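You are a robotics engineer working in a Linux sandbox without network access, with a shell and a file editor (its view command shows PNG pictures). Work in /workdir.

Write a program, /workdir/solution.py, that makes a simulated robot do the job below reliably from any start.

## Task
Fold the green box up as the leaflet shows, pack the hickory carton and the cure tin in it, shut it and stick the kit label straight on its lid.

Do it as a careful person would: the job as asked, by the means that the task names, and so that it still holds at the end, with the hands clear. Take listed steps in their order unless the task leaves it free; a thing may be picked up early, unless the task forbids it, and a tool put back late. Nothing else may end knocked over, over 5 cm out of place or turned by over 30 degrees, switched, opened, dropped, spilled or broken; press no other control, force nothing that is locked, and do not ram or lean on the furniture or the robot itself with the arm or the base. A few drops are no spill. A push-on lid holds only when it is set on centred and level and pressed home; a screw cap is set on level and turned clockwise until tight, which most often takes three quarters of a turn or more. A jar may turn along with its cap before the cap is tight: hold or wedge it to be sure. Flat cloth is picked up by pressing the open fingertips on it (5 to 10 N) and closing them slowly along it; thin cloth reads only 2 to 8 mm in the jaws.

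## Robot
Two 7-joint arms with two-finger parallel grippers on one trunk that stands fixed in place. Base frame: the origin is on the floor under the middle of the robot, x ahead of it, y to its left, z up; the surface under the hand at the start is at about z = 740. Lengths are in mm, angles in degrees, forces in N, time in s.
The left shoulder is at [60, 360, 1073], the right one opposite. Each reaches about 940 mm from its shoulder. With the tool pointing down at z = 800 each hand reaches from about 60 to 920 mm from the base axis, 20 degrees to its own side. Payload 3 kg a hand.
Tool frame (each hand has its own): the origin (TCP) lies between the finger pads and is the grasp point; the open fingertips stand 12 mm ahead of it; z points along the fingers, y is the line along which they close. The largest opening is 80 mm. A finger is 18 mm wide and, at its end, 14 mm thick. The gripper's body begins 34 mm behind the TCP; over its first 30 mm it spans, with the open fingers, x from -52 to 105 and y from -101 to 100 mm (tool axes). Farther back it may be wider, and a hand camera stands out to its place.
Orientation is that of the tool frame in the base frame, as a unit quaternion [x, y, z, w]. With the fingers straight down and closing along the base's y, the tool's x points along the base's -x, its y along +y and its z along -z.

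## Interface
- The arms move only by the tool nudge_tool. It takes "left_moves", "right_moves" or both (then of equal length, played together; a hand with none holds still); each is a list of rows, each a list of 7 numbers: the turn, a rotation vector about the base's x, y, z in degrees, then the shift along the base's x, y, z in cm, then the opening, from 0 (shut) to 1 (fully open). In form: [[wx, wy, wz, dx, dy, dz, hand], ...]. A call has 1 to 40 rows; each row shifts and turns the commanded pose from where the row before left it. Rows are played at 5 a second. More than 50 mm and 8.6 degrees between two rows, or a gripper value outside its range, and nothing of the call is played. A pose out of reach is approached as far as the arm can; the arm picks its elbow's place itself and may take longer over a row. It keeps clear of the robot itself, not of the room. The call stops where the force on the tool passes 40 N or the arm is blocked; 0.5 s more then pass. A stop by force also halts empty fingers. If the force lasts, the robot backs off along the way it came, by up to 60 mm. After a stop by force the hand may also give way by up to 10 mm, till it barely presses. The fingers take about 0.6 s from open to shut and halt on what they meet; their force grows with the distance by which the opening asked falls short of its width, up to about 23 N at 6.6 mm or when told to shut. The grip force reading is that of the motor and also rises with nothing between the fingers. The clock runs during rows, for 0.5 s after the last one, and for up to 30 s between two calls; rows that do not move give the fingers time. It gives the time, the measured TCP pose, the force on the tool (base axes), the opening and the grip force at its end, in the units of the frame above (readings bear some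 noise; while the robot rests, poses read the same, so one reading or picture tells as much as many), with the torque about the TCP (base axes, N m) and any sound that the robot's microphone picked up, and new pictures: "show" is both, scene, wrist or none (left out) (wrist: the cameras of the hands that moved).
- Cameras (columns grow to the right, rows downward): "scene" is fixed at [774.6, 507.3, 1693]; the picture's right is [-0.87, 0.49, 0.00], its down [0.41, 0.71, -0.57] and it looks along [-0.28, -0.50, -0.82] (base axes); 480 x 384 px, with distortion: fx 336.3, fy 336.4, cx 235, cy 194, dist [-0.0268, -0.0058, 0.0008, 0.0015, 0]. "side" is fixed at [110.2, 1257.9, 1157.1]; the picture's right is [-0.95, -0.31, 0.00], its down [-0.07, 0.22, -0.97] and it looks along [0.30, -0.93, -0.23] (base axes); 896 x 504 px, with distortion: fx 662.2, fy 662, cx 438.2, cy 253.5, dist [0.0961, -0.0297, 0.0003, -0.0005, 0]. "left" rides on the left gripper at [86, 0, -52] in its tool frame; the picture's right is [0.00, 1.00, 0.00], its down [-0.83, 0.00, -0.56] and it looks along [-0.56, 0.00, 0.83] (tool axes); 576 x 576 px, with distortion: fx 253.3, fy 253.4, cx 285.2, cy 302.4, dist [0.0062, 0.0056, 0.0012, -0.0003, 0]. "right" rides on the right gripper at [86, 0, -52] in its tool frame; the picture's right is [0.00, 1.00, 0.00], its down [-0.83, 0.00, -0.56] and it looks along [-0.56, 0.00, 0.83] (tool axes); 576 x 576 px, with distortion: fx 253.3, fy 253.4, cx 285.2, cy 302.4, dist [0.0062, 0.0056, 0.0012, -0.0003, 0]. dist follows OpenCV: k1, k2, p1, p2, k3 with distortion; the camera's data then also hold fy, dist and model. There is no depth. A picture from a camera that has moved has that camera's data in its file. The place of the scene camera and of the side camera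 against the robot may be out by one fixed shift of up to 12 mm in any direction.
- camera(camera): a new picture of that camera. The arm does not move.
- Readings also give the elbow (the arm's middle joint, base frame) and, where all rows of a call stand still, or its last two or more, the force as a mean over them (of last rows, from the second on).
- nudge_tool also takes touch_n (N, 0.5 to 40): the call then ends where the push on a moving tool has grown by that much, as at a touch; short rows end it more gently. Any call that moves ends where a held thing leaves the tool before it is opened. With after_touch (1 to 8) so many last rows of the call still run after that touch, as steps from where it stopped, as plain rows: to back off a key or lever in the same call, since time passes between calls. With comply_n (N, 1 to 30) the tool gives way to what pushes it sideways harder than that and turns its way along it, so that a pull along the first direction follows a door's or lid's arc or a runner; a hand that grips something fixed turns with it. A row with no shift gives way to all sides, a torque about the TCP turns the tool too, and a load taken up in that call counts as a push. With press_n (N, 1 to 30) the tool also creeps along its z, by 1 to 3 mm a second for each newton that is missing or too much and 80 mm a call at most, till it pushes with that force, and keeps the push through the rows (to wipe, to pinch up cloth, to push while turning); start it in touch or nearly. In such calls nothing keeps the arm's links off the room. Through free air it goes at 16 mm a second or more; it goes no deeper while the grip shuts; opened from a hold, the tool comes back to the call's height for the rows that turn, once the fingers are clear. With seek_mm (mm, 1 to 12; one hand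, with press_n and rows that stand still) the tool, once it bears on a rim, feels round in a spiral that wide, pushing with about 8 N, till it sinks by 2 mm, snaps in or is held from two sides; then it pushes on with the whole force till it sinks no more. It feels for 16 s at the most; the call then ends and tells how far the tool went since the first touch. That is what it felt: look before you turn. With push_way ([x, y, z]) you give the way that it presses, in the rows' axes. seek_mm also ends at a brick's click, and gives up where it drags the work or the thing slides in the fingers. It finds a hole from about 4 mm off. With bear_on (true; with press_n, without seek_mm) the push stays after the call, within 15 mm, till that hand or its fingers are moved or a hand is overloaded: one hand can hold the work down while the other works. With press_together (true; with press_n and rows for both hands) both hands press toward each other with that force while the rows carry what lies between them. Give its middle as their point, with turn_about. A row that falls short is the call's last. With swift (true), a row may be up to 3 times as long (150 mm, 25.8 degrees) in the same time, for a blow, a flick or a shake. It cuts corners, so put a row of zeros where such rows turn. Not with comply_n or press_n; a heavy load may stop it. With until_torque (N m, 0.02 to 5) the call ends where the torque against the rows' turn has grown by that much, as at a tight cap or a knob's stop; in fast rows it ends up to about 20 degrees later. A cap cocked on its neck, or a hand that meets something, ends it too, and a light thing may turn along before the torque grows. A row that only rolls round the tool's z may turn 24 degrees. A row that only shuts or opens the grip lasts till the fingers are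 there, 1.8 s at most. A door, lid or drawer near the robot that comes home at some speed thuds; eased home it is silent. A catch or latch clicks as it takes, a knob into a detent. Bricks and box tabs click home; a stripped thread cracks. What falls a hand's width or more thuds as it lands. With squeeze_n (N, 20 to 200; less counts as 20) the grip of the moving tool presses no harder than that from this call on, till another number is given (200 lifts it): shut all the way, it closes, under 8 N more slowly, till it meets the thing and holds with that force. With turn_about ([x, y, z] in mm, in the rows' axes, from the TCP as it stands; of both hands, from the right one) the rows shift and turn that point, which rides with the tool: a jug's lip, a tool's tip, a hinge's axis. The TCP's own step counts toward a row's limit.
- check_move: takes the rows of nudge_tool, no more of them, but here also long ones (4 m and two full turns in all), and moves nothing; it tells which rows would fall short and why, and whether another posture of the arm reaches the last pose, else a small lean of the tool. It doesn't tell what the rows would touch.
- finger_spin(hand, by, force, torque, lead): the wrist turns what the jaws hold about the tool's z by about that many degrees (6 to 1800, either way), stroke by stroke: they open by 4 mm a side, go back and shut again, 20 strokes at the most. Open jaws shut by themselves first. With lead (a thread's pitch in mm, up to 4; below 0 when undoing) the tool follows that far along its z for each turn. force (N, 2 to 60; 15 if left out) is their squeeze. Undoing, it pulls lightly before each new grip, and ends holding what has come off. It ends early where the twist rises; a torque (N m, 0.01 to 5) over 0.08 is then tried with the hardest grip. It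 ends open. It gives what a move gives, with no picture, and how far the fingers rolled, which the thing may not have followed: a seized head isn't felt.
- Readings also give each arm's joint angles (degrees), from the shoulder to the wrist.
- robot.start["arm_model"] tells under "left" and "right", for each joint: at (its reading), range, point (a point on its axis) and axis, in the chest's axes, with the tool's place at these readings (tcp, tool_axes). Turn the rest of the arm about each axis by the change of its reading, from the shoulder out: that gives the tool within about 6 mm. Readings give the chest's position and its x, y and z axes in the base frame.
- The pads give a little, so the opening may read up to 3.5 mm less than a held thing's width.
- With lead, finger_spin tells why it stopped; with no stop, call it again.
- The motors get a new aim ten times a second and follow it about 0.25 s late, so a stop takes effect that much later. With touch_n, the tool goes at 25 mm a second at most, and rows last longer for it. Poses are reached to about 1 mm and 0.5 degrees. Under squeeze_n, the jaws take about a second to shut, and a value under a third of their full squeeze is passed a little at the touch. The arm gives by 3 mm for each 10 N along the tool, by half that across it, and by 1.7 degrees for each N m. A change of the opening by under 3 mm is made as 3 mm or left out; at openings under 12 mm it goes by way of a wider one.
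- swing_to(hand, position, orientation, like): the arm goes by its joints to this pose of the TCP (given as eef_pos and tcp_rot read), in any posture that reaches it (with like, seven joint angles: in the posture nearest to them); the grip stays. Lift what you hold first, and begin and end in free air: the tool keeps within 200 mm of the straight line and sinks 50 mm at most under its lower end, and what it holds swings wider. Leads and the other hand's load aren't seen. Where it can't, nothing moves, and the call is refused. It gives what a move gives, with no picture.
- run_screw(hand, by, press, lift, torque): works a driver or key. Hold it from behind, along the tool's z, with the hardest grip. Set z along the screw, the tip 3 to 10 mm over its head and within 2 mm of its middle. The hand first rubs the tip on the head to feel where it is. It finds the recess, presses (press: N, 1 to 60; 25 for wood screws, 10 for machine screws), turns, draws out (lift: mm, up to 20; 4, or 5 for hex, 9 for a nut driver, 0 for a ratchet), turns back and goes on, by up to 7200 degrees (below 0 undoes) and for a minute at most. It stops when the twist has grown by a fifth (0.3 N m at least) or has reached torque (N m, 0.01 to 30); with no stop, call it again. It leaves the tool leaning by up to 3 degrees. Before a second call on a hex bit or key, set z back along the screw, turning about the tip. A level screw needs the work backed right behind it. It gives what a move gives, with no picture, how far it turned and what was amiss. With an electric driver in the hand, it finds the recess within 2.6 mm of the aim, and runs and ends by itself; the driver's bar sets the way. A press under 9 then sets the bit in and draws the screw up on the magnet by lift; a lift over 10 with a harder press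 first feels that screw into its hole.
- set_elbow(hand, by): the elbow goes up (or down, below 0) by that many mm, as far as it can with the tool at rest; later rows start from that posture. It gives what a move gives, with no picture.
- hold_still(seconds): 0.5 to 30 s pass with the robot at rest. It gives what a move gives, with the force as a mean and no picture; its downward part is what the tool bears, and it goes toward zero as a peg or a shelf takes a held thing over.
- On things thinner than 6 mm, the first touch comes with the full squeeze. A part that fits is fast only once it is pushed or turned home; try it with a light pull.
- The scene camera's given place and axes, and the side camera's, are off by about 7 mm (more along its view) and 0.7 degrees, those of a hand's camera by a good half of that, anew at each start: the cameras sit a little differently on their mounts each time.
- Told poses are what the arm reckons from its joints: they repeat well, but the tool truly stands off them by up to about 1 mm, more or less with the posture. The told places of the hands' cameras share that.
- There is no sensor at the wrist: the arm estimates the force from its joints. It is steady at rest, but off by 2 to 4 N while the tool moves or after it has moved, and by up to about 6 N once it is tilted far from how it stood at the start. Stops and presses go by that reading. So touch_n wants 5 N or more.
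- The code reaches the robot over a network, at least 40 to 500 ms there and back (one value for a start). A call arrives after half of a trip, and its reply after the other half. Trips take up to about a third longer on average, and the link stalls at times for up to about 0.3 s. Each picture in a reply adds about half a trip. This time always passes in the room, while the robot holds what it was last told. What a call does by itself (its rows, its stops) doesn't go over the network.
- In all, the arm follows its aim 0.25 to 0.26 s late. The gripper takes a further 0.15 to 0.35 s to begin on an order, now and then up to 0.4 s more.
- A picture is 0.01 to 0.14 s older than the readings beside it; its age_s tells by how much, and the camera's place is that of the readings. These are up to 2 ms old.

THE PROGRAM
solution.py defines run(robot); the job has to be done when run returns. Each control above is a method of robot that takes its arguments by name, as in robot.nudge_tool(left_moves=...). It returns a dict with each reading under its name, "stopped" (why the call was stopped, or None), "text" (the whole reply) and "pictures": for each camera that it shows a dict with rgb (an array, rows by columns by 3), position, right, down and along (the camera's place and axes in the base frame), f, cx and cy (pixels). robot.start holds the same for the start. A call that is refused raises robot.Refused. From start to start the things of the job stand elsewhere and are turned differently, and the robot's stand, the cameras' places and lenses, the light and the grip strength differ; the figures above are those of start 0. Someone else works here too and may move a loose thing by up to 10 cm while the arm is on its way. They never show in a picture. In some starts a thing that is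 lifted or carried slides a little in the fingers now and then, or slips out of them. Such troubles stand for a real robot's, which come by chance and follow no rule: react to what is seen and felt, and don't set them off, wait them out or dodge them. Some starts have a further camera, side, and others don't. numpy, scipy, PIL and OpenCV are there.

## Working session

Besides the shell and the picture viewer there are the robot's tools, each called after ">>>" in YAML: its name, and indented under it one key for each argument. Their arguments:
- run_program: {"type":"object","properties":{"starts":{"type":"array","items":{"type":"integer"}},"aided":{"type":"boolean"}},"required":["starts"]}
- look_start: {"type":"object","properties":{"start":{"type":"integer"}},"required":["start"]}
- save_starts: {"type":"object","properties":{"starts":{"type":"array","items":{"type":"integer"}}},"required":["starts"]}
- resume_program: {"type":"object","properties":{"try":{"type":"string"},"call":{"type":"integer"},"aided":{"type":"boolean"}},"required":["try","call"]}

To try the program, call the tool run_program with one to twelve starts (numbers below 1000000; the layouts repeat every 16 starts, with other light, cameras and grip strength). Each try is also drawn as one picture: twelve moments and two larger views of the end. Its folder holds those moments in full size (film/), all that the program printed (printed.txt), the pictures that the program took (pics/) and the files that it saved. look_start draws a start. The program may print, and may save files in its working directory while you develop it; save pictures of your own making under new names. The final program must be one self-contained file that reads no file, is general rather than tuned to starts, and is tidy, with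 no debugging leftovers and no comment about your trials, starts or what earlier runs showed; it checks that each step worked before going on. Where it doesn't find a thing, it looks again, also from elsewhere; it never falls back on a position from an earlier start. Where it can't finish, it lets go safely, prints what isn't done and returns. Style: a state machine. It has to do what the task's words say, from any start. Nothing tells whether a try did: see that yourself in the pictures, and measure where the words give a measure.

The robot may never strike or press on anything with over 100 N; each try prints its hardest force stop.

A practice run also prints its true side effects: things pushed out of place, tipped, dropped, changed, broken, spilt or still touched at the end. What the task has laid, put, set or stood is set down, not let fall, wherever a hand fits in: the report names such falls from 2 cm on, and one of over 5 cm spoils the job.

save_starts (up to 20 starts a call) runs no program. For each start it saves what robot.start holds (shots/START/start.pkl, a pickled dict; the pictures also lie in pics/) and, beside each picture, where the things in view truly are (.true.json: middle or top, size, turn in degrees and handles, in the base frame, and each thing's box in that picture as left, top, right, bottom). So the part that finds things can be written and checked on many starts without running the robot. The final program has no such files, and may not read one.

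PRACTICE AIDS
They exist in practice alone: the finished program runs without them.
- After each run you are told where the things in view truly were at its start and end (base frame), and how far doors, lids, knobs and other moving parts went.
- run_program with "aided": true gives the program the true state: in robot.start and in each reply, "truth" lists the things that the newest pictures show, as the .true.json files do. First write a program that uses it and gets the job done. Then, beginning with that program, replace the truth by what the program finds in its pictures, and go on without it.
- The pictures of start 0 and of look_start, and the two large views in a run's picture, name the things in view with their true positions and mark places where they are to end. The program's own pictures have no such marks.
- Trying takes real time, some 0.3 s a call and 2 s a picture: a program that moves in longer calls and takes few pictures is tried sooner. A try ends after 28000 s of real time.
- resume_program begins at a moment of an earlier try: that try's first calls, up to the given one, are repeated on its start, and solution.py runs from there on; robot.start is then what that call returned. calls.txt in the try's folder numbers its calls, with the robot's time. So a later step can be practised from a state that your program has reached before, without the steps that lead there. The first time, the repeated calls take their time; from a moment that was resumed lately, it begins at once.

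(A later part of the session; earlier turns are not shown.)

>>> run_program:
  starts: [1000,1001,1002,1003,1004,1005,1006,1007]
  aided: false

```text
start 1000: the program ran to its end; ended at 849 s after 353 calls; force stops 2, the hardest at 40 N; side effects: none; picture: runs/133_start1000/film.png
truly, at the start (base frame, mm): green box middle [512.0, 53.0, 741.0], turned -118.0 degrees; hickory carton middle [766.0, 357.0, 750.0], turned 112.0 degrees; green box inside top [516.0, 51.0, 743.0], turned -118.0 degrees; cure tin middle [594.0, 391.0, 750.0], turned 48.0 degrees; kit label middle [685.0, -276.0, 815.0], turned -65.0 degrees; label feeder middle [708.0, -265.0, 777.0], turned -65.0 degrees; green box left front ear middle [490.0, 218.0, 741.0], turned to -0.0 degrees (shut 90.0, open 0.0); green box left inner wall middle [613.0, 240.0, 741.0], turned to 0.0 degrees (shut 90.0, open 0.0); green box left wall top middle [596.0, 209.0, 741.0], turned to 0.0 degrees (shut 90.0, open 0.0); green box right lid wing middle [629.0, -148.0, 741.0], turned to 0.0 degrees (shut 90.0, open 0.0); green box left outer wall middle [579.0, 177.0, 741.0], turned to 0.0 degrees (shut 90.0, open 0.0); green box right back ear middle [534.0, -112.0, 741.0], turned to 0.0 degrees (shut 90.0, open 0.0); green box tuck flap middle [768.0, -85.0, 741.0], turned to -0.0 degrees (shut 90.0, open 0.0); green box lid middle [685.0, -40.0, 741.0], turned to -0.0 degrees (shut 90.0, open 0.0); green box front wall middle [425.0, 100.0, 741.0], turned to 0.0 degrees (shut 90.0, open 0.0); green box back wall middle [599.0, 6.0, 741.0], turned to -0.0 degrees (shut 90.0, open 0.0)
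truly, at the end (base frame, mm): green box middle [500.0, 51.0, 741.0], turned -90.0 degrees; hickory carton middle [504.0, 8.0, 753.0], turned 179.0 degrees; green box inside top [504.0, 51.0, 743.0], turned -90.0 degrees; cure tin middle [505.0, 91.0, 753.0], turned 0.0 degrees; kit label middle [502.0, 31.0, 806.0], turned -90.0 degrees; green box left wall top middle [500.0, 156.0, 807.0], turned to 89.3 degrees (shut 90.0, open 0.0); green box right wall top middle [500.0, -55.0, 807.0], turned to 89.2 degrees (shut 90.0, open 0.0); green box left lid wing middle [501.0, 147.0, 780.0], turned to 91.0 degrees (shut 90.0, open 0.0); green box left outer wall middle [500.0, 159.0, 774.0], turned to 89.6 degrees (shut 90.0, open 0.0); green box right lid wing middle [500.0, -46.0, 780.0], turned to 89.9 degrees (shut 90.0, open 0.0); green box right outer wall middle [500.0, -58.0, 774.0], turned to 89.6 degrees (shut 90.0, open 0.0); green box left inner wall middle [500.0, 152.0, 775.0], turned to 90.0 degrees (shut 90.0, open 0.0); green box left back ear middle [536.0, 156.0, 772.0], turned to 89.6 degrees (shut 90.0, open 0.0); green box right inner wall middle [500.0, -51.0, 775.0], turned to 90.1 degrees (shut 90.0, open 0.0); green box right back ear middle [536.0, -55.0, 772.0], turned to 89.6 degrees (shut 90.0, open 0.0); green box left front ear middle [463.0, 156.0, 773.0], turned to 89.6 degrees (shut 90.0, open 0.0)
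truly, parts that move: green box left front ear turns from 90 (shut) to 0 (open) degrees: -0 at the start, -52.7 to 158.5 on the way, 89.6 at the end; green box left inner wall turns from 90 (shut) to 0 (open) degrees: 0 at the start, 0 to 100.9 on the way, 90 at the end; green box left wall top turns from 90 (shut) to 0 (open) degrees: 0 at the start, 0 to 99.5 on the way, 89.3 at the end; green box right lid wing turns from 90 (shut) to 0 (open) degrees: 0 at the start, 0 to 165.7 on the way, 89.9 at the end; green box left outer wall turns from 90 (shut) to 0 (open) degrees: 0 at the start, 0 to 90.4 on the way, 89.6 at the end; green box right back ear turns from 90 (shut) to 0 (open) degrees: 0 at the start, -2.3 to 162.3 on the way, 89.6 at the end; green box tuck flap turns from 90 (shut) to 0 (open) degrees: -0 at the start, -0.1 to 112.3 on the way, 88.1 at the end; green box lid turns from 90 (shut) to 0 (open) degrees: -0 at the start, -67.5 to 91.5 on the way, 91.5 at the end

start 1001: the program ran to its end; ended at 1002 s after 393 calls; force stops 0; side effects: none; picture: runs/133_start1001/film.png
truly, at the start (base frame, mm): green box middle [527.0, -31.0, 742.0], turned -64.0 degrees; hickory carton middle [655.0, 325.0, 750.0], turned -121.0 degrees; green box inside top [531.0, -29.0, 743.0], turned -64.0 degrees; cure tin middle [513.0, 359.0, 750.0], turned 60.0 degrees; kit label middle [452.0, -319.0, 815.0], turned -111.0 degrees; green box left lid wing middle [651.0, 166.0, 742.0], turned to 0.0 degrees (shut 90.0, open 0.0); green box left back ear middle [555.0, 134.0, 742.0], turned to -0.0 degrees (shut 90.0, open 0.0); green box left inner wall middle [433.0, 160.0, 742.0], turned to -0.0 degrees (shut 90.0, open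 0.0); green box right inner wall middle [621.0, -221.0, 742.0], turned to -0.0 degrees (shut 90.0, open 0.0); label feeder middle [477.0, -329.0, 777.0], turned -111.0 degrees; green box left wall top middle [449.0, 128.0, 742.0], turned to -0.0 degrees (shut 90.0, open 0.0); green box right wall top middle [605.0, -189.0, 742.0], turned to -0.0 degrees (shut 90.0, open 0.0); green box left outer wall middle [465.0, 96.0, 742.0], turned to 0.0 degrees (shut 90.0, open 0.0); green box right outer wall middle [589.0, -157.0, 742.0], turned to 0.0 degrees (shut 90.0, open 0.0); green box right front ear middle [499.0, -195.0, 742.0], turned to -0.0 degrees (shut 90.0, open 0.0); green box lid middle [703.0, 56.0, 742.0], turned to -0.0 degrees (shut 90.0, open 0.0)
truly, at the end (base frame, mm): green box middle [499.0, 50.0, 741.0], turned -90.0 degrees; hickory carton middle [503.0, 8.0, 753.0], turned -179.0 degrees; green box inside top [503.0, 50.0, 743.0], turned -90.0 degrees; cure tin middle [502.0, 90.0, 753.0], turned 0.0 degrees; kit label middle [498.0, 31.0, 806.0], turned -91.0 degrees; green box left wall top middle [500.0, 155.0, 807.0], turned to 88.3 degrees (shut 90.0, open 0.0); green box right wall top middle [499.0, -56.0, 807.0], turned to 89.4 degrees (shut 90.0, open 0.0); label feeder middle [476.0, -329.0, 777.0], turned -111.0 degrees; green box left lid wing middle [501.0, 146.0, 780.0], turned to 91.3 degrees (shut 90.0, open 0.0); green box left outer wall middle [500.0, 158.0, 774.0], turned to 89.6 degrees (shut 90.0, open 0.0); green box right lid wing middle [499.0, -47.0, 780.0], turned to 91.2 degrees (shut 90.0, open 0.0); green box right outer wall middle [498.0, -59.0, 774.0], turned to 89.6 degrees (shut 90.0, open 0.0); green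 box left inner wall middle [500.0, 151.0, 775.0], turned to 91.1 degrees (shut 90.0, open 0.0); green box right inner wall middle [499.0, -52.0, 775.0], turned to 90.0 degrees (shut 90.0, open 0.0); green box right back ear middle [535.0, -56.0, 772.0], turned to 89.6 degrees (shut 90.0, open 0.0); green box left back ear middle [536.0, 154.0, 772.0], turned to 89.6 degrees (shut 90.0, open 0.0)
truly, parts that move: green box left lid wing turns from 90 (shut) to 0 (open) degrees: 0 at the start, 0 to 166.4 on the way, 91.3 at the end; green box left back ear turns from 90 (shut) to 0 (open) degrees: -0 at the start, -1.3 to 159.1 on the way, 89.6 at the end; green box left inner wall turns from 90 (shut) to 0 (open) degrees: -0 at the start, -0 to 109.8 on the way, 91.1 at the end; green box right inner wall turns from 90 (shut) to 0 (open) degrees: -0 at the start, -0 to 102 on the way, 90 at the end; green box left wall top turns from 90 (shut) to 0 (open) degrees: -0 at the start, -0.1 to 99.4 on the way, 88.3 at the end; green box right wall top turns from 90 (shut) to 0 (open) degrees: -0 at the start, -0 to 93.2 on the way, 89.4 at the end; green box left outer wall turns from 90 (shut) to 0 (open) degrees: 0 at the start, 0 to 90.4 on the way, 89.6 at the end; green box right outer wall turns from 90 (shut) to 0 (open) degrees: 0 at the start, 0 to 91.2 on the way, 89.6 at the end
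raise_front: the front wall was not felt to come up
raise_front: the front wall was not felt to come up

start 1002: the program ran to its end; ended at 900 s after 372 calls; force stops 1, the hardest at 40 N; side effects: none; picture: runs/133_start1002/film.png
truly, at the start (base frame, mm): green box middle [510.0, -61.0, 741.0], turned -108.0 degrees; hickory carton middle [703.0, 317.0, 750.0], turned -80.0 degrees; green box inside top [513.0, -62.0, 743.0], turned -108.0 degrees; cure tin middle [487.0, 320.0, 750.0], turned 86.0 degrees; kit label middle [633.0, -425.0, 815.0], turned -74.0 degrees; green box left inner wall middle [575.0, 141.0, 741.0], turned to 0.0 degrees (shut 90.0, open 0.0); green box left wall top middle [564.0, 107.0, 741.0], turned to 0.0 degrees (shut 90.0, open 0.0); green box left front ear middle [458.0, 97.0, 741.0], turned to -0.0 degrees (shut 90.0, open 0.0); green box left outer wall middle [553.0, 73.0, 741.0], turned to 0.0 degrees (shut 90.0, open 0.0); green box right back ear middle [561.0, -220.0, 741.0], turned to 0.0 degrees (shut 90.0, open 0.0); green box right lid wing middle [661.0, -237.0, 741.0], turned to 0.0 degrees (shut 90.0, open 0.0); green box right outer wall middle [466.0, -195.0, 741.0], turned to 0.0 degrees (shut 90.0, open 0.0); green box right wall top middle [455.0, -230.0, 741.0], turned to 0.0 degrees (shut 90.0, open 0.0); green box right inner wall middle [445.0, -263.0, 741.0], turned to 0.0 degrees (shut 90.0, open 0.0); green box left back ear middle [644.0, 37.0, 741.0], turned to 0.0 degrees (shut 90.0, open 0.0); green box back wall middle [604.0, -92.0, 741.0], turned to -0.0 degrees (shut 90.0, open 0.0)
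truly, at the end (base frame, mm): green box middle [498.0, 48.0, 741.0], turned -91.0 degrees; hickory carton middle [500.0, 8.0, 753.0], turned -2.0 degrees; green box inside top [502.0, 48.0, 743.0], turned -91.0 degrees; cure tin middle [501.0, 89.0, 753.0], turned 179.0 degrees; kit label middle [497.0, 30.0, 806.0], turned -91.0 degrees; green box right wall top middle [497.0, -57.0, 807.0], turned to 89.3 degrees (shut 90.0, open 0.0); green box left wall top middle [499.0, 154.0, 806.0], turned to 90.4 degrees (shut 90.0, open 0.0); green box right lid wing middle [498.0, -49.0, 780.0], turned to 90.1 degrees (shut 90.0, open 0.0); green box right outer wall middle [497.0, -60.0, 774.0], turned to 89.6 degrees (shut 90.0, open 0.0); green box left outer wall middle [499.0, 157.0, 774.0], turned to 89.6 degrees (shut 90.0, open 0.0); green box left lid wing middle [499.0, 144.0, 780.0], turned to 92.6 degrees (shut 90.0, open 0.0); green box right inner wall middle [497.0, -53.0, 775.0], turned to 90.1 degrees (shut 90.0, open 0.0); green box right back ear middle [533.0, -57.0, 772.0], turned to 89.6 degrees (shut 90.0, open 0.0); green box left inner wall middle [499.0, 150.0, 774.0], turned to 88.9 degrees (shut 90.0, open 0.0); green box left back ear middle [535.0, 153.0, 772.0], turned to 89.6 degrees (shut 90.0, open 0.0); green box right front ear middle [460.0, -56.0, 773.0], turned to 89.6 degrees (shut 90.0, open 0.0)
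truly, parts that move: green box left inner wall turns from 90 (shut) to 0 (open) degrees: 0 at the start, 0 to 101.4 on the way, 88.9 at the end; green box left wall top turns from 90 (shut) to 0 (open) degrees: 0 at the start, 0 to 99.4 on the way, 90.4 at the end; green box left front ear turns from 90 (shut) to 0 (open) degrees: -0 at the start, -55.5 to 158.8 on the way, 89.6 at the end; green box left outer wall turns from 90 (shut) to 0 (open) degrees: 0 at the start, 0 to 90.4 on the way, 89.6 at the end; green box right back ear turns from 90 (shut) to 0 (open) degrees: 0 at the start, -2.4 to 164.3 on the way, 89.6 at the end; green box right lid wing turns from 90 (shut) to 0 (open) degrees: 0 at the start, 0 to 164.9 on the way, 90.1 at the end; green box right outer wall turns from 90 (shut) to 0 (open) degrees: 0 at the start, 0 to 90.6 on the way, 89.6 at the end; green box right wall top turns from 90 (shut) to 0 (open) degrees: 0 at the start, 0 to 98.3 on the way, 89.3 at the end
raise_front: the front wall was not felt to come up

start 1003: the program ran to its end; ended at 860 s after 368 calls; force stops 1, the hardest at 40 N; side effects: none; picture: runs/133_start1003/film.png
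truly, at the start (base frame, mm): green box middle [464.0, -93.0, 741.0], turned -114.0 degrees; hickory carton middle [402.0, 269.0, 750.0], turned 119.0 degrees; green box inside top [467.0, -95.0, 743.0], turned -114.0 degrees; cure tin middle [523.0, 375.0, 750.0], turned -172.0 degrees; kit label middle [452.0, -461.0, 815.0], turned -85.0 degrees; green box right back ear middle [498.0, -257.0, 741.0], turned to 0.0 degrees (shut 90.0, open 0.0); green box back wall middle [554.0, -134.0, 741.0], turned to -0.0 degrees (shut 90.0, open 0.0); green box right outer wall middle [406.0, -222.0, 741.0], turned to 0.0 degrees (shut 90.0, open 0.0); green box right wall top middle [391.0, -255.0, 741.0], turned to 0.0 degrees (shut 90.0, open 0.0); green box right lid wing middle [594.0, -285.0, 741.0], turned to 0.0 degrees (shut 90.0, open 0.0); green box right inner wall middle [377.0, -287.0, 741.0], turned to 0.0 degrees (shut 90.0, open 0.0); green box lid middle [643.0, -174.0, 741.0], turned to -0.0 degrees (shut 90.0, open 0.0); green box left inner wall middle [551.0, 100.0, 741.0], turned to 0.0 degrees (shut 90.0, open 0.0); green box left wall top middle [536.0, 68.0, 741.0], turned to 0.0 degrees (shut 90.0, open 0.0); green box right front ear middle [319.0, -176.0, 741.0], turned to -0.0 degrees (shut 90.0, open 0.0); green box front wall middle [374.0, -53.0, 741.0], turned to 0.0 degrees (shut 90.0, open 0.0)
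truly, at the end (base frame, mm): green box middle [500.0, 49.0, 741.0], turned -91.0 degrees; hickory carton middle [503.0, 7.0, 753.0], turned -179.0 degrees; green box inside top [504.0, 49.0, 743.0], turned -91.0 degrees; cure tin middle [502.0, 89.0, 753.0], turned 179.0 degrees; kit label middle [499.0, 30.0, 806.0], turned -92.0 degrees; green box left wall top middle [502.0, 154.0, 806.0], turned to 90.4 degrees (shut 90.0, open 0.0); green box right wall top middle [498.0, -56.0, 807.0], turned to 88.7 degrees (shut 90.0, open 0.0); green box left lid wing middle [502.0, 146.0, 780.0], turned to 90.2 degrees (shut 90.0, open 0.0); green box left outer wall middle [502.0, 158.0, 774.0], turned to 89.6 degrees (shut 90.0, open 0.0); green box right lid wing middle [499.0, -48.0, 780.0], turned to 89.4 degrees (shut 90.0, open 0.0); green box right outer wall middle [498.0, -59.0, 774.0], turned to 89.6 degrees (shut 90.0, open 0.0); green box left inner wall middle [502.0, 151.0, 774.0], turned to 89.0 degrees (shut 90.0, open 0.0); green box left back ear middle [538.0, 154.0, 772.0], turned to 89.6 degrees (shut 90.0, open 0.0); green box right back ear middle [534.0, -57.0, 772.0], turned to 89.6 degrees (shut 90.0, open 0.0); green box right inner wall middle [498.0, -52.0, 775.0], turned to 90.7 degrees (shut 90.0, open 0.0); green box left front ear middle [465.0, 155.0, 773.0], turned to 89.6 degrees (shut 90.0, open 0.0)
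truly, parts that move: green box right back ear turns from 90 (shut) to 0 (open) degrees: 0 at the start, -1.9 to 161.8 on the way, 89.6 at the end; green box back wall turns from 90 (shut) to 0 (open) degrees: -0 at the start, -0 to 91.2 on the way, 90.6 at the end; green box right outer wall turns from 90 (shut) to 0 (open) degrees: 0 at the start, 0 to 91.2 on the way, 89.6 at the end; green box right wall top turns from 90 (shut) to 0 (open) degrees: 0 at the start, -0.1 to 88.7 on the way, 88.7 at the end; green box right lid wing turns from 90 (shut) to 0 (open) degrees: 0 at the start, 0 to 166 on the way, 89.4 at the end; green box right inner wall turns from 90 (shut) to 0 (open) degrees: 0 at the start, 0 to 109.8 on the way, 90.7 at the end; green box lid turns from 90 (shut) to 0 (open) degrees: -0 at the start, -67.8 to 91.5 on the way, 91.5 at the end; green box left inner wall turns from 90 (shut) to 0 (open) degrees: 0 at the start, 0 to 102 on the way, 89 at the end
raise_front: the front wall was not felt to come up

start 1004: the program ran to its end; ended at 906 s after 365 calls; force stops 0; side effects: none; picture: runs/133_start1004/film.png
truly, at the start (base frame, mm): green box middle [722.0, 80.0, 742.0], turned 70.0 degrees; hickory carton middle [671.0, 468.0, 750.0], turned 157.0 degrees; green box inside top [719.0, 82.0, 743.0], turned 70.0 degrees; cure tin middle [503.0, 339.0, 750.0], turned 119.0 degrees; kit label middle [699.0, -276.0, 815.0], turned -54.0 degrees; green box right lid wing middle [578.0, 262.0, 742.0], turned to -0.0 degrees (shut 90.0, open 0.0); label feeder middle [720.0, -261.0, 777.0], turned -54.0 degrees; green box left inner wall middle [650.0, -119.0, 742.0], turned to -0.0 degrees (shut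 90.0, open 0.0); green box left wall top middle [662.0, -86.0, 742.0], turned to -0.0 degrees (shut 90.0, open 0.0); green box tuck flap middle [450.0, 179.0, 742.0], turned to 0.0 degrees (shut 90.0, open 0.0); green box left outer wall middle [674.0, -52.0, 742.0], turned to 0.0 degrees (shut 90.0, open 0.0); green box right back ear middle [677.0, 240.0, 742.0], turned to -0.0 degrees (shut 90.0, open 0.0); green box left back ear middle [584.0, -13.0, 742.0], turned to -0.0 degrees (shut 90.0, open 0.0); green box lid middle [538.0, 147.0, 742.0], turned to -0.0 degrees (shut 90.0, open 0.0); green box left front ear middle [768.0, -80.0, 742.0], turned to -0.0 degrees (shut 90.0, open 0.0); green box left lid wing middle [495.0, 34.0, 742.0], turned to -0.0 degrees (shut 90.0, open 0.0)
truly, at the end (base frame, mm): green box middle [521.0, 55.0, 741.0], turned -91.0 degrees; hickory carton middle [526.0, 15.0, 753.0], turned 179.0 degrees; green box inside top [525.0, 55.0, 743.0], turned -91.0 degrees; cure tin middle [525.0, 96.0, 753.0], turned 179.0 degrees; kit label middle [522.0, 36.0, 806.0], turned -91.0 degrees; green box right wall top middle [520.0, -50.0, 807.0], turned to 89.3 degrees (shut 90.0, open 0.0); green box left wall top middle [522.0, 160.0, 807.0], turned to 90.3 degrees (shut 90.0, open 0.0); green box right lid wing middle [520.0, -42.0, 780.0], turned to 89.1 degrees (shut 90.0, open 0.0); green box right outer wall middle [520.0, -54.0, 774.0], turned to 89.6 degrees (shut 90.0, open 0.0); green box left outer wall middle [522.0, 164.0, 774.0], turned to 89.6 degrees (shut 90.0, open 0.0); green box left lid wing middle [522.0, 151.0, 780.0], turned to 92.3 degrees (shut 90.0, open 0.0); green box right inner wall middle [520.0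, -46.0, 775.0], turned to 90.0 degrees (shut 90.0, open 0.0); green box right back ear middle [556.0, -50.0, 772.0], turned to 89.6 degrees (shut 90.0, open 0.0); green box left inner wall middle [522.0, 156.0, 774.0], turned to 89.1 degrees (shut 90.0, open 0.0); green box left back ear middle [558.0, 160.0, 772.0], turned to 89.6 degrees (shut 90.0, open 0.0); green box right front ear middle [483.0, -50.0, 773.0], turned to 89.6 degrees (shut 90.0, open 0.0)
truly, parts that move: green box right lid wing turns from 90 (shut) to 0 (open) degrees: -0 at the start, -0 to 164.5 on the way, 89.1 at the end; green box left inner wall turns from 90 (shut) to 0 (open) degrees: -0 at the start, -0 to 109.4 on the way, 89.1 at the end; green box left wall top turns from 90 (shut) to 0 (open) degrees: -0 at the start, -0.1 to 99.4 on the way, 90.3 at the end; green box tuck flap turns from 90 (shut) to 0 (open) degrees: 0 at the start, -1.2 to 118.3 on the way, 88.1 at the end; green box left outer wall turns from 90 (shut) to 0 (open) degrees: 0 at the start, 0 to 90.4 on the way, 89.6 at the end; green box right back ear turns from 90 (shut) to 0 (open) degrees: -0 at the start, -2.2 to 164 on the way, 89.6 at the end; green box left back ear turns from 90 (shut) to 0 (open) degrees: -0 at the start, -1.2 to 159 on the way, 89.6 at the end; green box lid turns from 90 (shut) to 0 (open) degrees: -0 at the start, -67.2 to 91.5 on the way, 91.5 at the end
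pack: the left hand has met something

start 1005: the program ran to its end; ended at 919 s after 397 calls; force stops 0; side effects: none; picture: runs/133_start1005/film.png
truly, at the start (base frame, mm): green box middle [557.0, 101.0, 741.0], turned -84.0 degrees; hickory carton middle [721.0, 413.0, 750.0], turned -80.0 degrees; green box inside top [561.0, 101.0, 743.0], turned -84.0 degrees; cure tin middle [501.0, 439.0, 750.0], turned 119.0 degrees; kit label middle [673.0, -256.0, 815.0], turned -63.0 degrees; label feeder middle [697.0, -245.0, 777.0], turned -63.0 degrees; green box left inner wall middle [534.0, 311.0, 741.0], turned to 0.0 degrees (shut 90.0, open 0.0); green box right inner wall middle [581.0, -110.0, 741.0], turned to 0.0 degrees (shut 90.0, open 0.0); green box left wall top middle [538.0, 276.0, 741.0], turned to 0.0 degrees (shut 90.0, open 0.0); green box right wall top middle [577.0, -75.0, 741.0], turned to 0.0 degrees (shut 90.0, open 0.0); green box left front ear middle [445.0, 224.0, 741.0], turned to -0.0 degrees (shut 90.0, open 0.0); green box right outer wall middle [573.0, -40.0, 741.0], turned to 0.0 degrees (shut 90.0, open 0.0); green box right back ear middle [669.0, -23.0, 741.0], turned to 0.0 degrees (shut 90.0, open 0.0); green box left outer wall middle [542.0, 241.0, 741.0], turned to 0.0 degrees (shut 90.0, open 0.0); green box right front ear middle [475.0, -44.0, 741.0], turned to -0.0 degrees (shut 90.0, open 0.0); green box right lid wing middle [767.0, 2.0, 741.0], turned to 0.0 degrees (shut 90.0, open 0.0)
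truly, at the end (base frame, mm): green box middle [501.0, 63.0, 741.0], turned -90.0 degrees; hickory carton middle [505.0, 22.0, 753.0], turned 0.0 degrees; green box inside top [505.0, 63.0, 743.0], turned -90.0 degrees; cure tin middle [503.0, 103.0, 753.0], turned -179.0 degrees; kit label middle [502.0, 44.0, 806.0], turned -90.0 degrees; green box right wall top middle [501.0, -43.0, 807.0], turned to 89.3 degrees (shut 90.0, open 0.0); green box left wall top middle [501.0, 168.0, 807.0], turned to 89.9 degrees (shut 90.0, open 0.0); green box right lid wing middle [501.0, -35.0, 780.0], turned to 89.2 degrees (shut 90.0, open 0.0); green box right outer wall middle [501.0, -46.0, 774.0], turned to 89.6 degrees (shut 90.0, open 0.0); green box left lid wing middle [501.0, 160.0, 780.0], turned to 89.4 degrees (shut 90.0, open 0.0); green box left outer wall middle [501.0, 171.0, 774.0], turned to 89.6 degrees (shut 90.0, open 0.0); green box right inner wall middle [501.0, -39.0, 775.0], turned to 90.1 degrees (shut 90.0, open 0.0); green box right back ear middle [537.0, -42.0, 772.0], turned to 89.6 degrees (shut 90.0, open 0.0); green box left inner wall middle [501.0, 164.0, 774.0], turned to 89.5 degrees (shut 90.0, open 0.0); green box left back ear middle [537.0, 168.0, 772.0], turned to 89.6 degrees (shut 90.0, open 0.0); green box right front ear middle [464.0, -43.0, 773.0], turned to 89.6 degrees (shut 90.0, open 0.0)
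truly, parts that move: green box left inner wall turns from 90 (shut) to 0 (open) degrees: 0 at the start, 0 to 108.5 on the way, 89.5 at the end; green box right inner wall turns from 90 (shut) to 0 (open) degrees: 0 at the start, 0 to 109.1 on the way, 90.1 at the end; green box left wall top turns from 90 (shut) to 0 (open) degrees: 0 at the start, 0 to 99.4 on the way, 89.9 at the end; green box right wall top turns from 90 (shut) to 0 (open) degrees: 0 at the start, -0.1 to 91.1 on the way, 89.3 at the end; green box left front ear turns from 90 (shut) to 0 (open) degrees: -0 at the start, -54.3 to 160.1 on the way, 89.6 at the end; green box right outer wall turns from 90 (shut) to 0 (open) degrees: 0 at the start, 0 to 91.2 on the way, 89.6 at the end; green box right back ear turns from 90 (shut) to 0 (open) degrees: 0 at the start, -2.1 to 160.8 on the way, 89.6 at the end; green box left outer wall turns from 90 (shut) to 0 (open) degrees: 0 at the start, 0 to 90.4 on the way, 89.6 at the end
clear_table: the hickory carton is not in the jaws
pack: stopped in row 3 (left hand): the held thing left the tool; the commanded pose is now the measured one
pack: stopped in row 15 (left hand): the held thing left the tool; the commanded pose is now the measured one
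pack: the left hand has met something
pack: the left hand has met something
pack: the left hand has met something
pack: stopped in row 3 (left hand): the held thing left the tool; the commanded pose is now the measured one

start 1006: the program ran to its end; ended at 914 s after 376 calls; force stops 1, the hardest at 40 N; side effects: none; picture: runs/133_start1006/film.png
truly, at the start (base frame, mm): green box middle [633.0, 55.0, 742.0], turned 105.0 degrees; hickory carton middle [707.0, 597.0, 750.0], turned 52.0 degrees; green box inside top [629.0, 54.0, 743.0], turned 105.0 degrees; cure tin middle [572.0, 352.0, 750.0], turned -81.0 degrees; kit label middle [566.0, -254.0, 815.0], turned -58.0 degrees; green box lid middle [443.0, 5.0, 742.0], turned to -0.0 degrees (shut 90.0, open 0.0); green box left lid wing middle [472.0, -113.0, 742.0], turned to -0.0 degrees (shut 90.0, open 0.0); green box back wall middle [537.0, 30.0, 742.0], turned to -0.0 degrees (shut 90.0, open 0.0); green box right inner wall middle [580.0, 260.0, 742.0], turned to -0.0 degrees (shut 90.0, open 0.0); green box left back ear middle [573.0, -101.0, 742.0], turned to -0.0 degrees (shut 90.0, open 0.0); green box tuck flap middle [352.0, -19.0, 741.0], turned to 0.0 degrees (shut 90.0, open 0.0); green box right wall top middle [588.0, 226.0, 742.0], turned to -0.0 degrees (shut 90.0, open 0.0); green box right outer wall middle [598.0, 191.0, 742.0], turned to 0.0 degrees (shut 90.0, open 0.0); label feeder middle [588.0, -241.0, 777.0], turned -58.0 degrees; green box right lid wing middle [411.0, 122.0, 742.0], turned to -0.0 degrees (shut 90.0, open 0.0); green box left outer wall middle [669.0, -82.0, 742.0], turned to 0.0 degrees (shut 90.0, open 0.0)
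truly, at the end (base frame, mm): green box middle [499.0, 74.0, 741.0], turned -90.0 degrees; hickory carton middle [502.0, 32.0, 753.0], turned 0.0 degrees; green box inside top [503.0, 74.0, 743.0], turned -90.0 degrees; cure tin middle [502.0, 114.0, 753.0], turned 0.0 degrees; kit label middle [498.0, 55.0, 806.0], turned -91.0 degrees; green box right wall top middle [498.0, -31.0, 807.0], turned to 89.7 degrees (shut 90.0, open 0.0); green box left wall top middle [500.0, 179.0, 807.0], turned to 90.0 degrees (shut 90.0, open 0.0); label feeder middle [588.0, -241.0, 777.0], turned -58.0 degrees; green box right lid wing middle [499.0, -24.0, 780.0], turned to 89.1 degrees (shut 90.0, open 0.0); green box right outer wall middle [498.0, -35.0, 774.0], turned to 89.6 degrees (shut 90.0, open 0.0); green box left lid wing middle [500.0, 170.0, 780.0], turned to 91.3 degrees (shut 90.0, open 0.0); green box left outer wall middle [500.0, 182.0, 774.0], turned to 89.6 degrees (shut 90.0, open 0.0); green box right inner wall middle [498.0, -28.0, 775.0], turned to 89.6 degrees (shut 90.0, open 0.0); green box right back ear middle [534.0, -32.0, 772.0], turned to 89.6 degrees (shut 90.0, open 0.0); green box left inner wall middle [500.0, 175.0, 774.0], turned to 89.4 degrees (shut 90.0, open 0.0); green box left back ear middle [536.0, 179.0, 772.0], turned to 89.6 degrees (shut 90.0, open 0.0)
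truly, parts that move: green box lid turns from 90 (shut) to 0 (open) degrees: -0 at the start, -68.7 to 91.5 on the way, 91.5 at the end; green box left lid wing turns from 90 (shut) to 0 (open) degrees: -0 at the start, -0 to 168.8 on the way, 91.3 at the end; green box back wall turns from 90 (shut) to 0 (open) degrees: -0 at the start, -0 to 91.2 on the way, 90.6 at the end; green box right inner wall turns from 90 (shut) to 0 (open) degrees: -0 at the start, -0 to 111.7 on the way, 89.6 at the end; green box left back ear turns from 90 (shut) to 0 (open) degrees: -0 at the start, -1.3 to 161 on the way, 89.6 at the end; green box tuck flap turns from 90 (shut) to 0 (open) degrees: 0 at the start, -0.8 to 113.8 on the way, 88.1 at the end; green box right wall top turns from 90 (shut) to 0 (open) degrees: -0 at the start, -0 to 91.4 on the way, 89.7 at the end; green box right outer wall turns from 90 (shut) to 0 (open) degrees: 0 at the start, 0 to 90.6 on the way, 89.6 at the end
clear_table: stopped in row 10 (left hand): the held thing left the tool; the commanded pose is now the measured one

start 1007: the program ran to its end; ended at 1010 s after 364 calls; force stops 4, the hardest at 40 N; side effects: none; picture: runs/133_start1007/film.png
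truly, at the start (base frame, mm): green box middle [512.0, -95.0, 742.0], turned 81.0 degrees; hickory carton middle [476.0, 314.0, 750.0], turned -141.0 degrees; green box inside top [508.0, -95.0, 743.0], turned 81.0 degrees; cure tin middle [389.0, 196.0, 750.0], turned -91.0 degrees; kit label middle [573.0, -451.0, 815.0], turned -89.0 degrees; green box right inner wall middle [547.0, 114.0, 742.0], turned to -0.0 degrees (shut 90.0, open 0.0); green box right wall top middle [541.0, 79.0, 742.0], turned to -0.0 degrees (shut 90.0, open 0.0); green box left front ear middle [587.0, -244.0, 742.0], turned to -0.0 degrees (shut 90.0, open 0.0); green box right outer wall middle [535.0, 44.0, 742.0], turned to -0.0 degrees (shut 90.0, open 0.0); green box right back ear middle [438.0, 54.0, 742.0], turned to -0.0 degrees (shut 90.0, open 0.0); label feeder middle [599.0, -450.0, 777.0], turned -89.0 degrees; green box left wall top middle [483.0, -270.0, 742.0], turned to -0.0 degrees (shut 90.0, open 0.0); green box left outer wall middle [489.0, -235.0, 742.0], turned to 0.0 degrees (shut 90.0, open 0.0); green box left inner wall middle [478.0, -305.0, 742.0], turned to -0.0 degrees (shut 90.0, open 0.0); green box front wall middle [610.0, -112.0, 742.0], turned to -0.0 degrees (shut 90.0, open 0.0); green box right front ear middle [631.0, 22.0, 742.0], turned to -0.0 degrees (shut 90.0, open 0.0)
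truly, at the end (base frame, mm): green box middle [502.0, 50.0, 741.0], turned -90.0 degrees; hickory carton middle [504.0, 10.0, 753.0], turned 178.0 degrees; green box inside top [506.0, 50.0, 743.0], turned -90.0 degrees; cure tin middle [505.0, 90.0, 753.0], turned 0.0 degrees; kit label middle [502.0, 28.0, 806.0], turned -90.0 degrees; green box right wall top middle [502.0, -56.0, 807.0], turned to 90.0 degrees (shut 90.0, open 0.0); green box left wall top middle [503.0, 155.0, 807.0], turned to 90.4 degrees (shut 90.0, open 0.0); green box right lid wing middle [502.0, -47.0, 780.0], turned to 91.6 degrees (shut 90.0, open 0.0); green box right outer wall middle [501.0, -59.0, 774.0], turned to 89.6 degrees (shut 90.0, open 0.0); green box left outer wall middle [503.0, 158.0, 774.0], turned to 89.6 degrees (shut 90.0, open 0.0); green box left lid wing middle [503.0, 145.0, 780.0], turned to 93.1 degrees (shut 90.0, open 0.0); green box right inner wall middle [502.0, -52.0, 774.0], turned to 89.4 degrees (shut 90.0, open 0.0); green box right back ear middle [538.0, -56.0, 772.0], turned to 89.6 degrees (shut 90.0, open 0.0); green box left inner wall middle [503.0, 151.0, 774.0], turned to 89.0 degrees (shut 90.0, open 0.0); green box left back ear middle [539.0, 155.0, 772.0], turned to 89.6 degrees (shut 90.0, open 0.0); green box left front ear middle [466.0, 155.0, 773.0], turned to 89.6 degrees (shut 90.0, open 0.0)
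truly, parts that move: green box right inner wall turns from 90 (shut) to 0 (open) degrees: -0 at the start, -0.2 to 102.4 on the way, 89.4 at the end; green box right wall top turns from 90 (shut) to 0 (open) degrees: -0 at the start, -0.1 to 96.1 on the way, 90 at the end; green box left front ear turns from 90 (shut) to 0 (open) degrees: -0 at the start, -52.2 to 160.6 on the way, 89.6 at the end; green box right outer wall turns from 90 (shut) to 0 (open) degrees: -0 at the start, -0 to 90.7 on the way, 89.6 at the end; green box right back ear turns from 90 (shut) to 0 (open) degrees: -0 at the start, -2.3 to 163.4 on the way, 89.6 at the end; green box left wall top turns from 90 (shut) to 0 (open) degrees: -0 at the start, -0 to 99.4 on the way, 90.4 at the end; green box left outer wall turns from 90 (shut) to 0 (open) degrees: 0 at the start, 0 to 90.4 on the way, 89.6 at the end; green box left inner wall turns from 90 (shut) to 0 (open) degrees: -0 at the start, -0 to 109 on the way, 89 at the end
place_blank: stopped in row 7 (left hand): the force on the tool passed its limit at 40 N (the readings are from after the stop); the commanded pose is now the measured one
```

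View /workdir/runs/133_start1005/film.png

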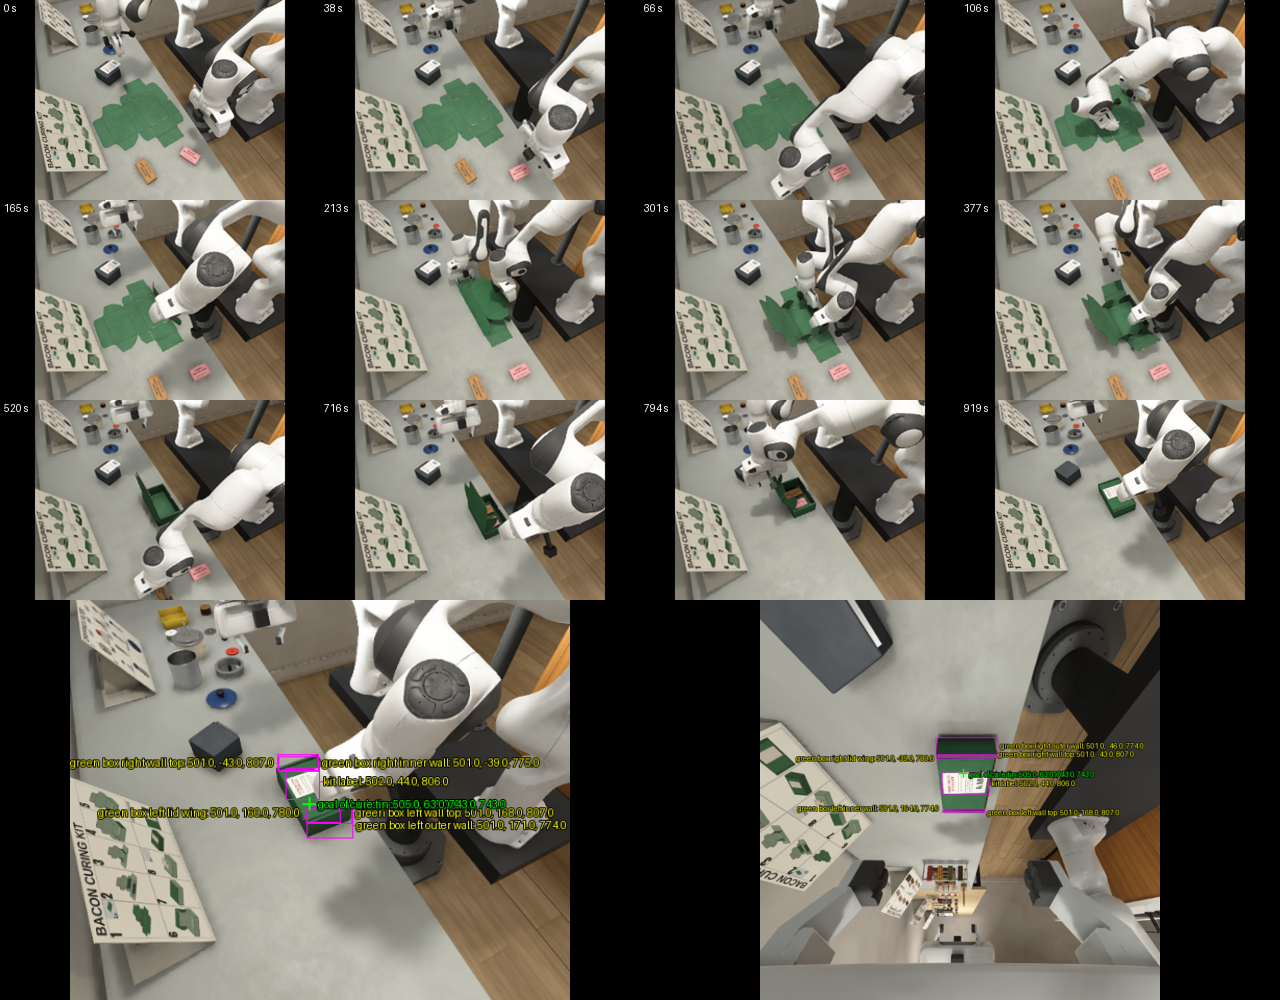

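```bash
cd /workdir && ls runs/133_start1005 | head; ls runs/133_start1005/pics | grep png | tr '\n' ' '; echo; sed -n '196,280p' runs/133_start1005/calls.txt | awk '{printf "%s:%s ", $1,$2}'; echo; ls runs/133_start1004/pics | grep png | tr '\n' ' '; cat dev/mont.py
```

```text
calls.txt
film
film.png
pics
printed.txt
solution.py
000_left.png 000_right.png 000_scene.png 000_side.png 001_left.png 001_right.png 002_left.png 002_right.png 004_left.png 004_right.png 006_left.png 007_left.png 009_left.png 020_left.png 022_left.png 023_left.png 030_left.png 031_left.png 043_left.png 044_left.png 044_right.png 052_left.png 052_right.png 093_left.png 093_right.png 124_left.png 124_right.png 141_left.png 141_right.png 161_left.png 161_right.png 179_left.png 179_right.png 197_left.png 197_right.png 221_left.png 221_right.png 245_left.png 245_right.png 247_left.png 249_left.png 254_left.png 256_left.png 256_right.png 257_left.png 258_left.png 264_left.png 266_left.png 266_right.png 268_left.png 269_left.png 270_left.png 275_left.png 275_right.png 277_left.png 278_left.png 282_left.png 282_right.png 283_left.png 284_left.png 289_left.png 289_right.png 290_left.png 291_left.png 296_left.png 298_left.png 298_right.png 299_left.png 301_left.png 306_left.png 312_left.png 312_right.png 313_left.png 314_left.png 320_left.png 326_left.png 326_right.png 340_left.png 340_right.png 349_left.png 349_right.png 363_left.png 363_right.png 381_left.png 381_right.png 402_left.png 402_right.png 403_right.png 412_right.png 415_left.png 426_left.png 426_right.png 449_left.png 449_right.png 
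196:468.2 197:469.5 198:471.7 199:472.8 200:474.6 201:476.8 202:478.3 203:480.5 204:484.3 205:488.2 206:490.7 207:494.0 208:497.9 209:499.1 210:500.5 211:502.5 212:503.9 213:504.9 214:508.5 215:510.4 216:514.0 217:517.8 218:519.1 219:520.5 220:522.4 221:523.8 222:527.2 223:530.8 224:533.9 225:535.4 226:538.6 227:541.5 228:544.0 229:545.3 230:546.5 231:550.6 232:553.8 233:555.5 234:558.7 235:560.8 236:562.1 237:563.7 238:568.1 239:571.2 240:574.7 241:576.8 242:578.0 243:579.7 244:584.2 245:587.4 246:590.9 247:592.9 248:594.1 249:595.5 250:597.4 251:599.5 252:600.6 253:604.4 254:607.6 255:611.1 256:613.2 257:614.5 258:615.9 259:617.9 260:619.3 261:622.5 262:626.3 263:627.0 264:628.4 265:630.2 266:633.1 267:637.1 268:640.6 269:642.7 270:644.0 271:645.4 272:647.4 273:648.7 274:652.5 275:656.4 276:657.1 277:658.5 278:660.3 279:662.6 280:666.8 
000_left.png 000_right.png 000_scene.png 000_side.png 001_left.png 001_right.png 002_left.png 002_right.png 004_left.png 004_right.png 006_left.png 007_left.png 009_left.png 020_left.png 022_left.png 023_left.png 035_left.png 036_left.png 036_right.png 045_left.png 045_right.png 055_left.png 055_right.png 067_left.png 067_right.png 076_left.png 076_right.png 110_left.png 110_right.png 141_left.png 141_right.png 157_left.png 157_right.png 177_left.png 177_right.png 195_left.png 195_right.png 213_left.png 213_right.png 235_left.png 235_right.png 261_left.png 261_right.png 263_left.png 264_left.png 268_left.png 268_right.png 270_left.png 271_left.png 276_left.png 282_left.png 282_right.png 284_left.png 285_left.png 290_left.png 296_left.png 296_right.png 311_left.png 311_right.png 321_left.png 321_right.png 335_left.png 335_right.png 353_left.png 353_right.png 372_left.png 372_right.png 373_right.png 381_right.png 384_left.png 396_left.png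 396_right.png 419_left.png 419_right.png import sys, glob
from PIL import Image, ImageDraw
# usage: mont.py cols size files...
cols=int(sys.argv[1]); sz=int(sys.argv[2]); fs=sys.argv[3:]
ims=[]
for f in fs:
    crop=None
    if '@' in f: f,c=f.split('@'); crop=tuple(map(int,c.split(',')))
    im=Image.open(f).convert('RGB')
    if crop: im=im.crop(crop)
    k=sz/im.size[0]; im=im.resize((sz,int(im.size[1]*k)),Image.LANCZOS)
    ImageDraw.Draw(im).text((3,3),f.split('/')[-1][:-4],fill=(255,255,0)); ims.append(im)
rows=[ims[i:i+cols] for i in range(0,len(ims),cols)]
H=[max(i.size[1] for i in r) for r in rows]
W=Image.new('RGB',(sz*min(cols,len(ims)),sum(H))); y=0
for r,h in zip(rows,H):
    for i,im in enumerate(r): W.paste(im,(i*sz,y))
    y+=h
W.save('/workdir/tmp/a.png')
```

```bash
cd /workdir/runs/133_start1005/pics && python3 /workdir/dev/mont.py 4 300 249_left.png 254_left.png 258_left.png 264_left.png 266_left.png 270_left.png 275_left.png 278_left.png 284_left.png 291_left.png 296_left.png 301_left.png
```

```text
(no output)
```

View /workdir/tmp/a.png

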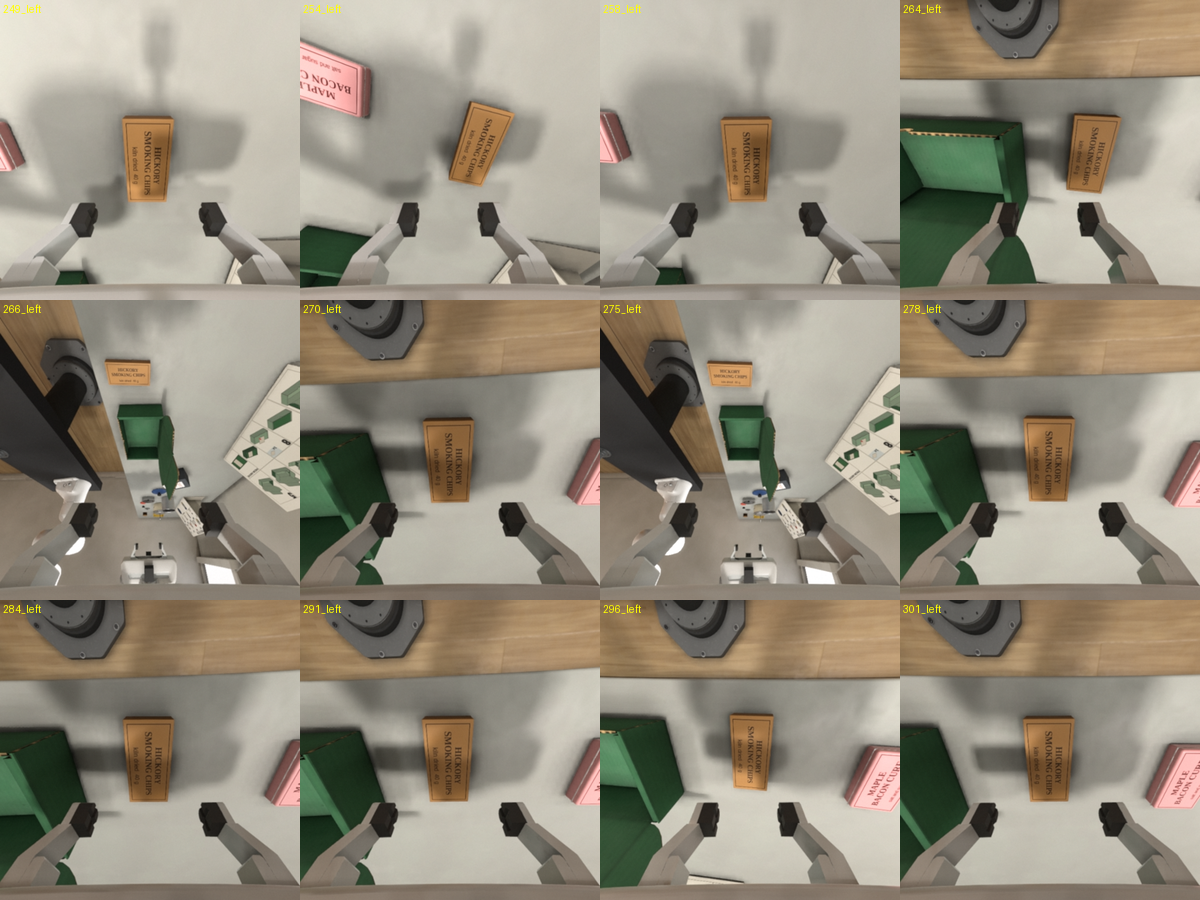

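```bash
cd /workdir && grep -H -B1 -E "^TROUBLE (pack|clear_table)" runs/1[0-3][0-9]_*/log.txt | grep -E '  #' | sed -E 's#runs/##; s#/log.txt-##; s/ ## .*//; s/; the commanded pose is now the measured one//; s/stopped in //' | cut -c1-190; echo; grep -l "STATE fold_wings" runs/1[0-3][0-9]_*/log.txt | wc -l; cd runs/133_start1004/pics && python3 /workdir/dev/mont.py 4 300 263_left.png 264_left.png 270_left.png 271_left.png; cd /workdir; sed -n '216,232p' runs/133_start1004/calls.txt | awk '{printf "%s:%s ", $1,$2}'
```

```text
107_start114  #22 clear_table:1529 t=63 | l[668.4 444.2 44.8] F[1 -2 1] g45.1 STOP: row 5 (left hand): the held thing left the tool
110_start128  #19 pick:1844 t=50 | l[618.4 304.6 22.2] F[2 -2 0] g79.9 TOUCH
122_start170  #201 pick:1979 t=530 | l[786.5 588.7 10.2] F[-2 -1 0] g46.0
122_start170  #205 snap:1570 t=545 | l[824.2 537.8 155.7] F[-1 -1 0] g80.0 J[-10 72 -8 26 6 87 -15][27 -12 -6 128 21 58 -79] || left hand out of reach, approached as far as the arm can: row 
122_start170  #207 snap:1570 t=548 | l[-416.5 322.1 184.4] F[1 -2 0] g80.0 | r[250.9 19.5 360.1] F[-0 1 1] g79.6 J[-11 70 -8 25 6 90 -15][27 -12 -6 128 21 58 -79] || left hand out of reach, 
122_start170  #209 snap:1570 t=551 | l[-415.3 319.9 203.4] F[1 -2 1] g80.0 | r[250.8 19.7 360.0] F[-0 0 1] g79.6 J[-10 68 -8 27 6 91 -15][27 -11 -6 128 21 58 -79] || left hand out of reach, 
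122_start170  #211 snap:1570 t=554 | l[-414.8 316.6 221.2] F[1 -1 -1] g80.0 | r[249.9 20.1 360.3] F[-0 -0 -0] g79.6 J[-12 68 -5 23 3 94 -15][27 -11 -6 128 21 58 -79] || left hand out of reac
122_start172  #253 pick:1983 t=710 | l[548.9 523.5 106.4] F[0 0 0] g45.9 STOP: row 4 (left hand): the held thing left the tool
122_start175  #21 pick:1983 t=60 | l[388.5 195.2 38.7] F[-1 0 2] g48.1 STOP: row 2 (left hand): the held thing left the tool J[31 12 -6 157 -24 16 -42][2 -6 16 128 2 58 -73]
127_start177  #10 pick:2012 t=29 | l[502.0 460.4 38.4] F[4 -2 0] g48.3 STOP: row 2 (left hand): the held thing left the tool
127_start181  #22 clear_table:1698 t=60 | l[693.1 376.9 37.2] F[-0 -0 -1] g48.2 STOP: row 16 (left hand): the held thing left the tool
127_start181  #217 pick:2007 t=590 | l[395.7 515.9 22.5] F[-0 1 1] g79.9 TOUCH J[-40 16 13 155 -2 17 21][27 -11 -6 128 21 58 -79]
127_start184  #9 pick:2008 t=30 | l[595.4 391.7 4.0] F[0 1 1] g48.0
129_start192  #11 clear_table:1727 t=32 | l[656.8 528.1 38.0] F[-2 0 4] g48.0 STOP: row 6 (left hand): the held thing left the tool
129_start193  #9 pick:2037 t=26 | l[502.1 460.0 3.3] F[0 -1 2] g47.9 J[7 27 -16 142 -0 15 -68][10 -6 8 128 1 58 -72]
130_start201  #22 clear_table:1727 t=61 | l[651.4 329.6 37.2] F[0 0 -0] g46.5 STOP: row 1 (left hand): the held thing left the tool
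131_start210  #202 pick:2064 t=539 | l[660.3 444.0 103.0] F[-1 0 2] g45.1 STOP: row 4 (left hand): the held thing left the tool

51
216:557.3 217:559.8 218:563.1 219:566.1 220:567.5 221:569.1 222:573.3 223:575.6 224:579.3 225:582.2 226:583.6 227:585.1 228:587.2 229:588.9 230:594.0 231:597.9 232:598.8 
```

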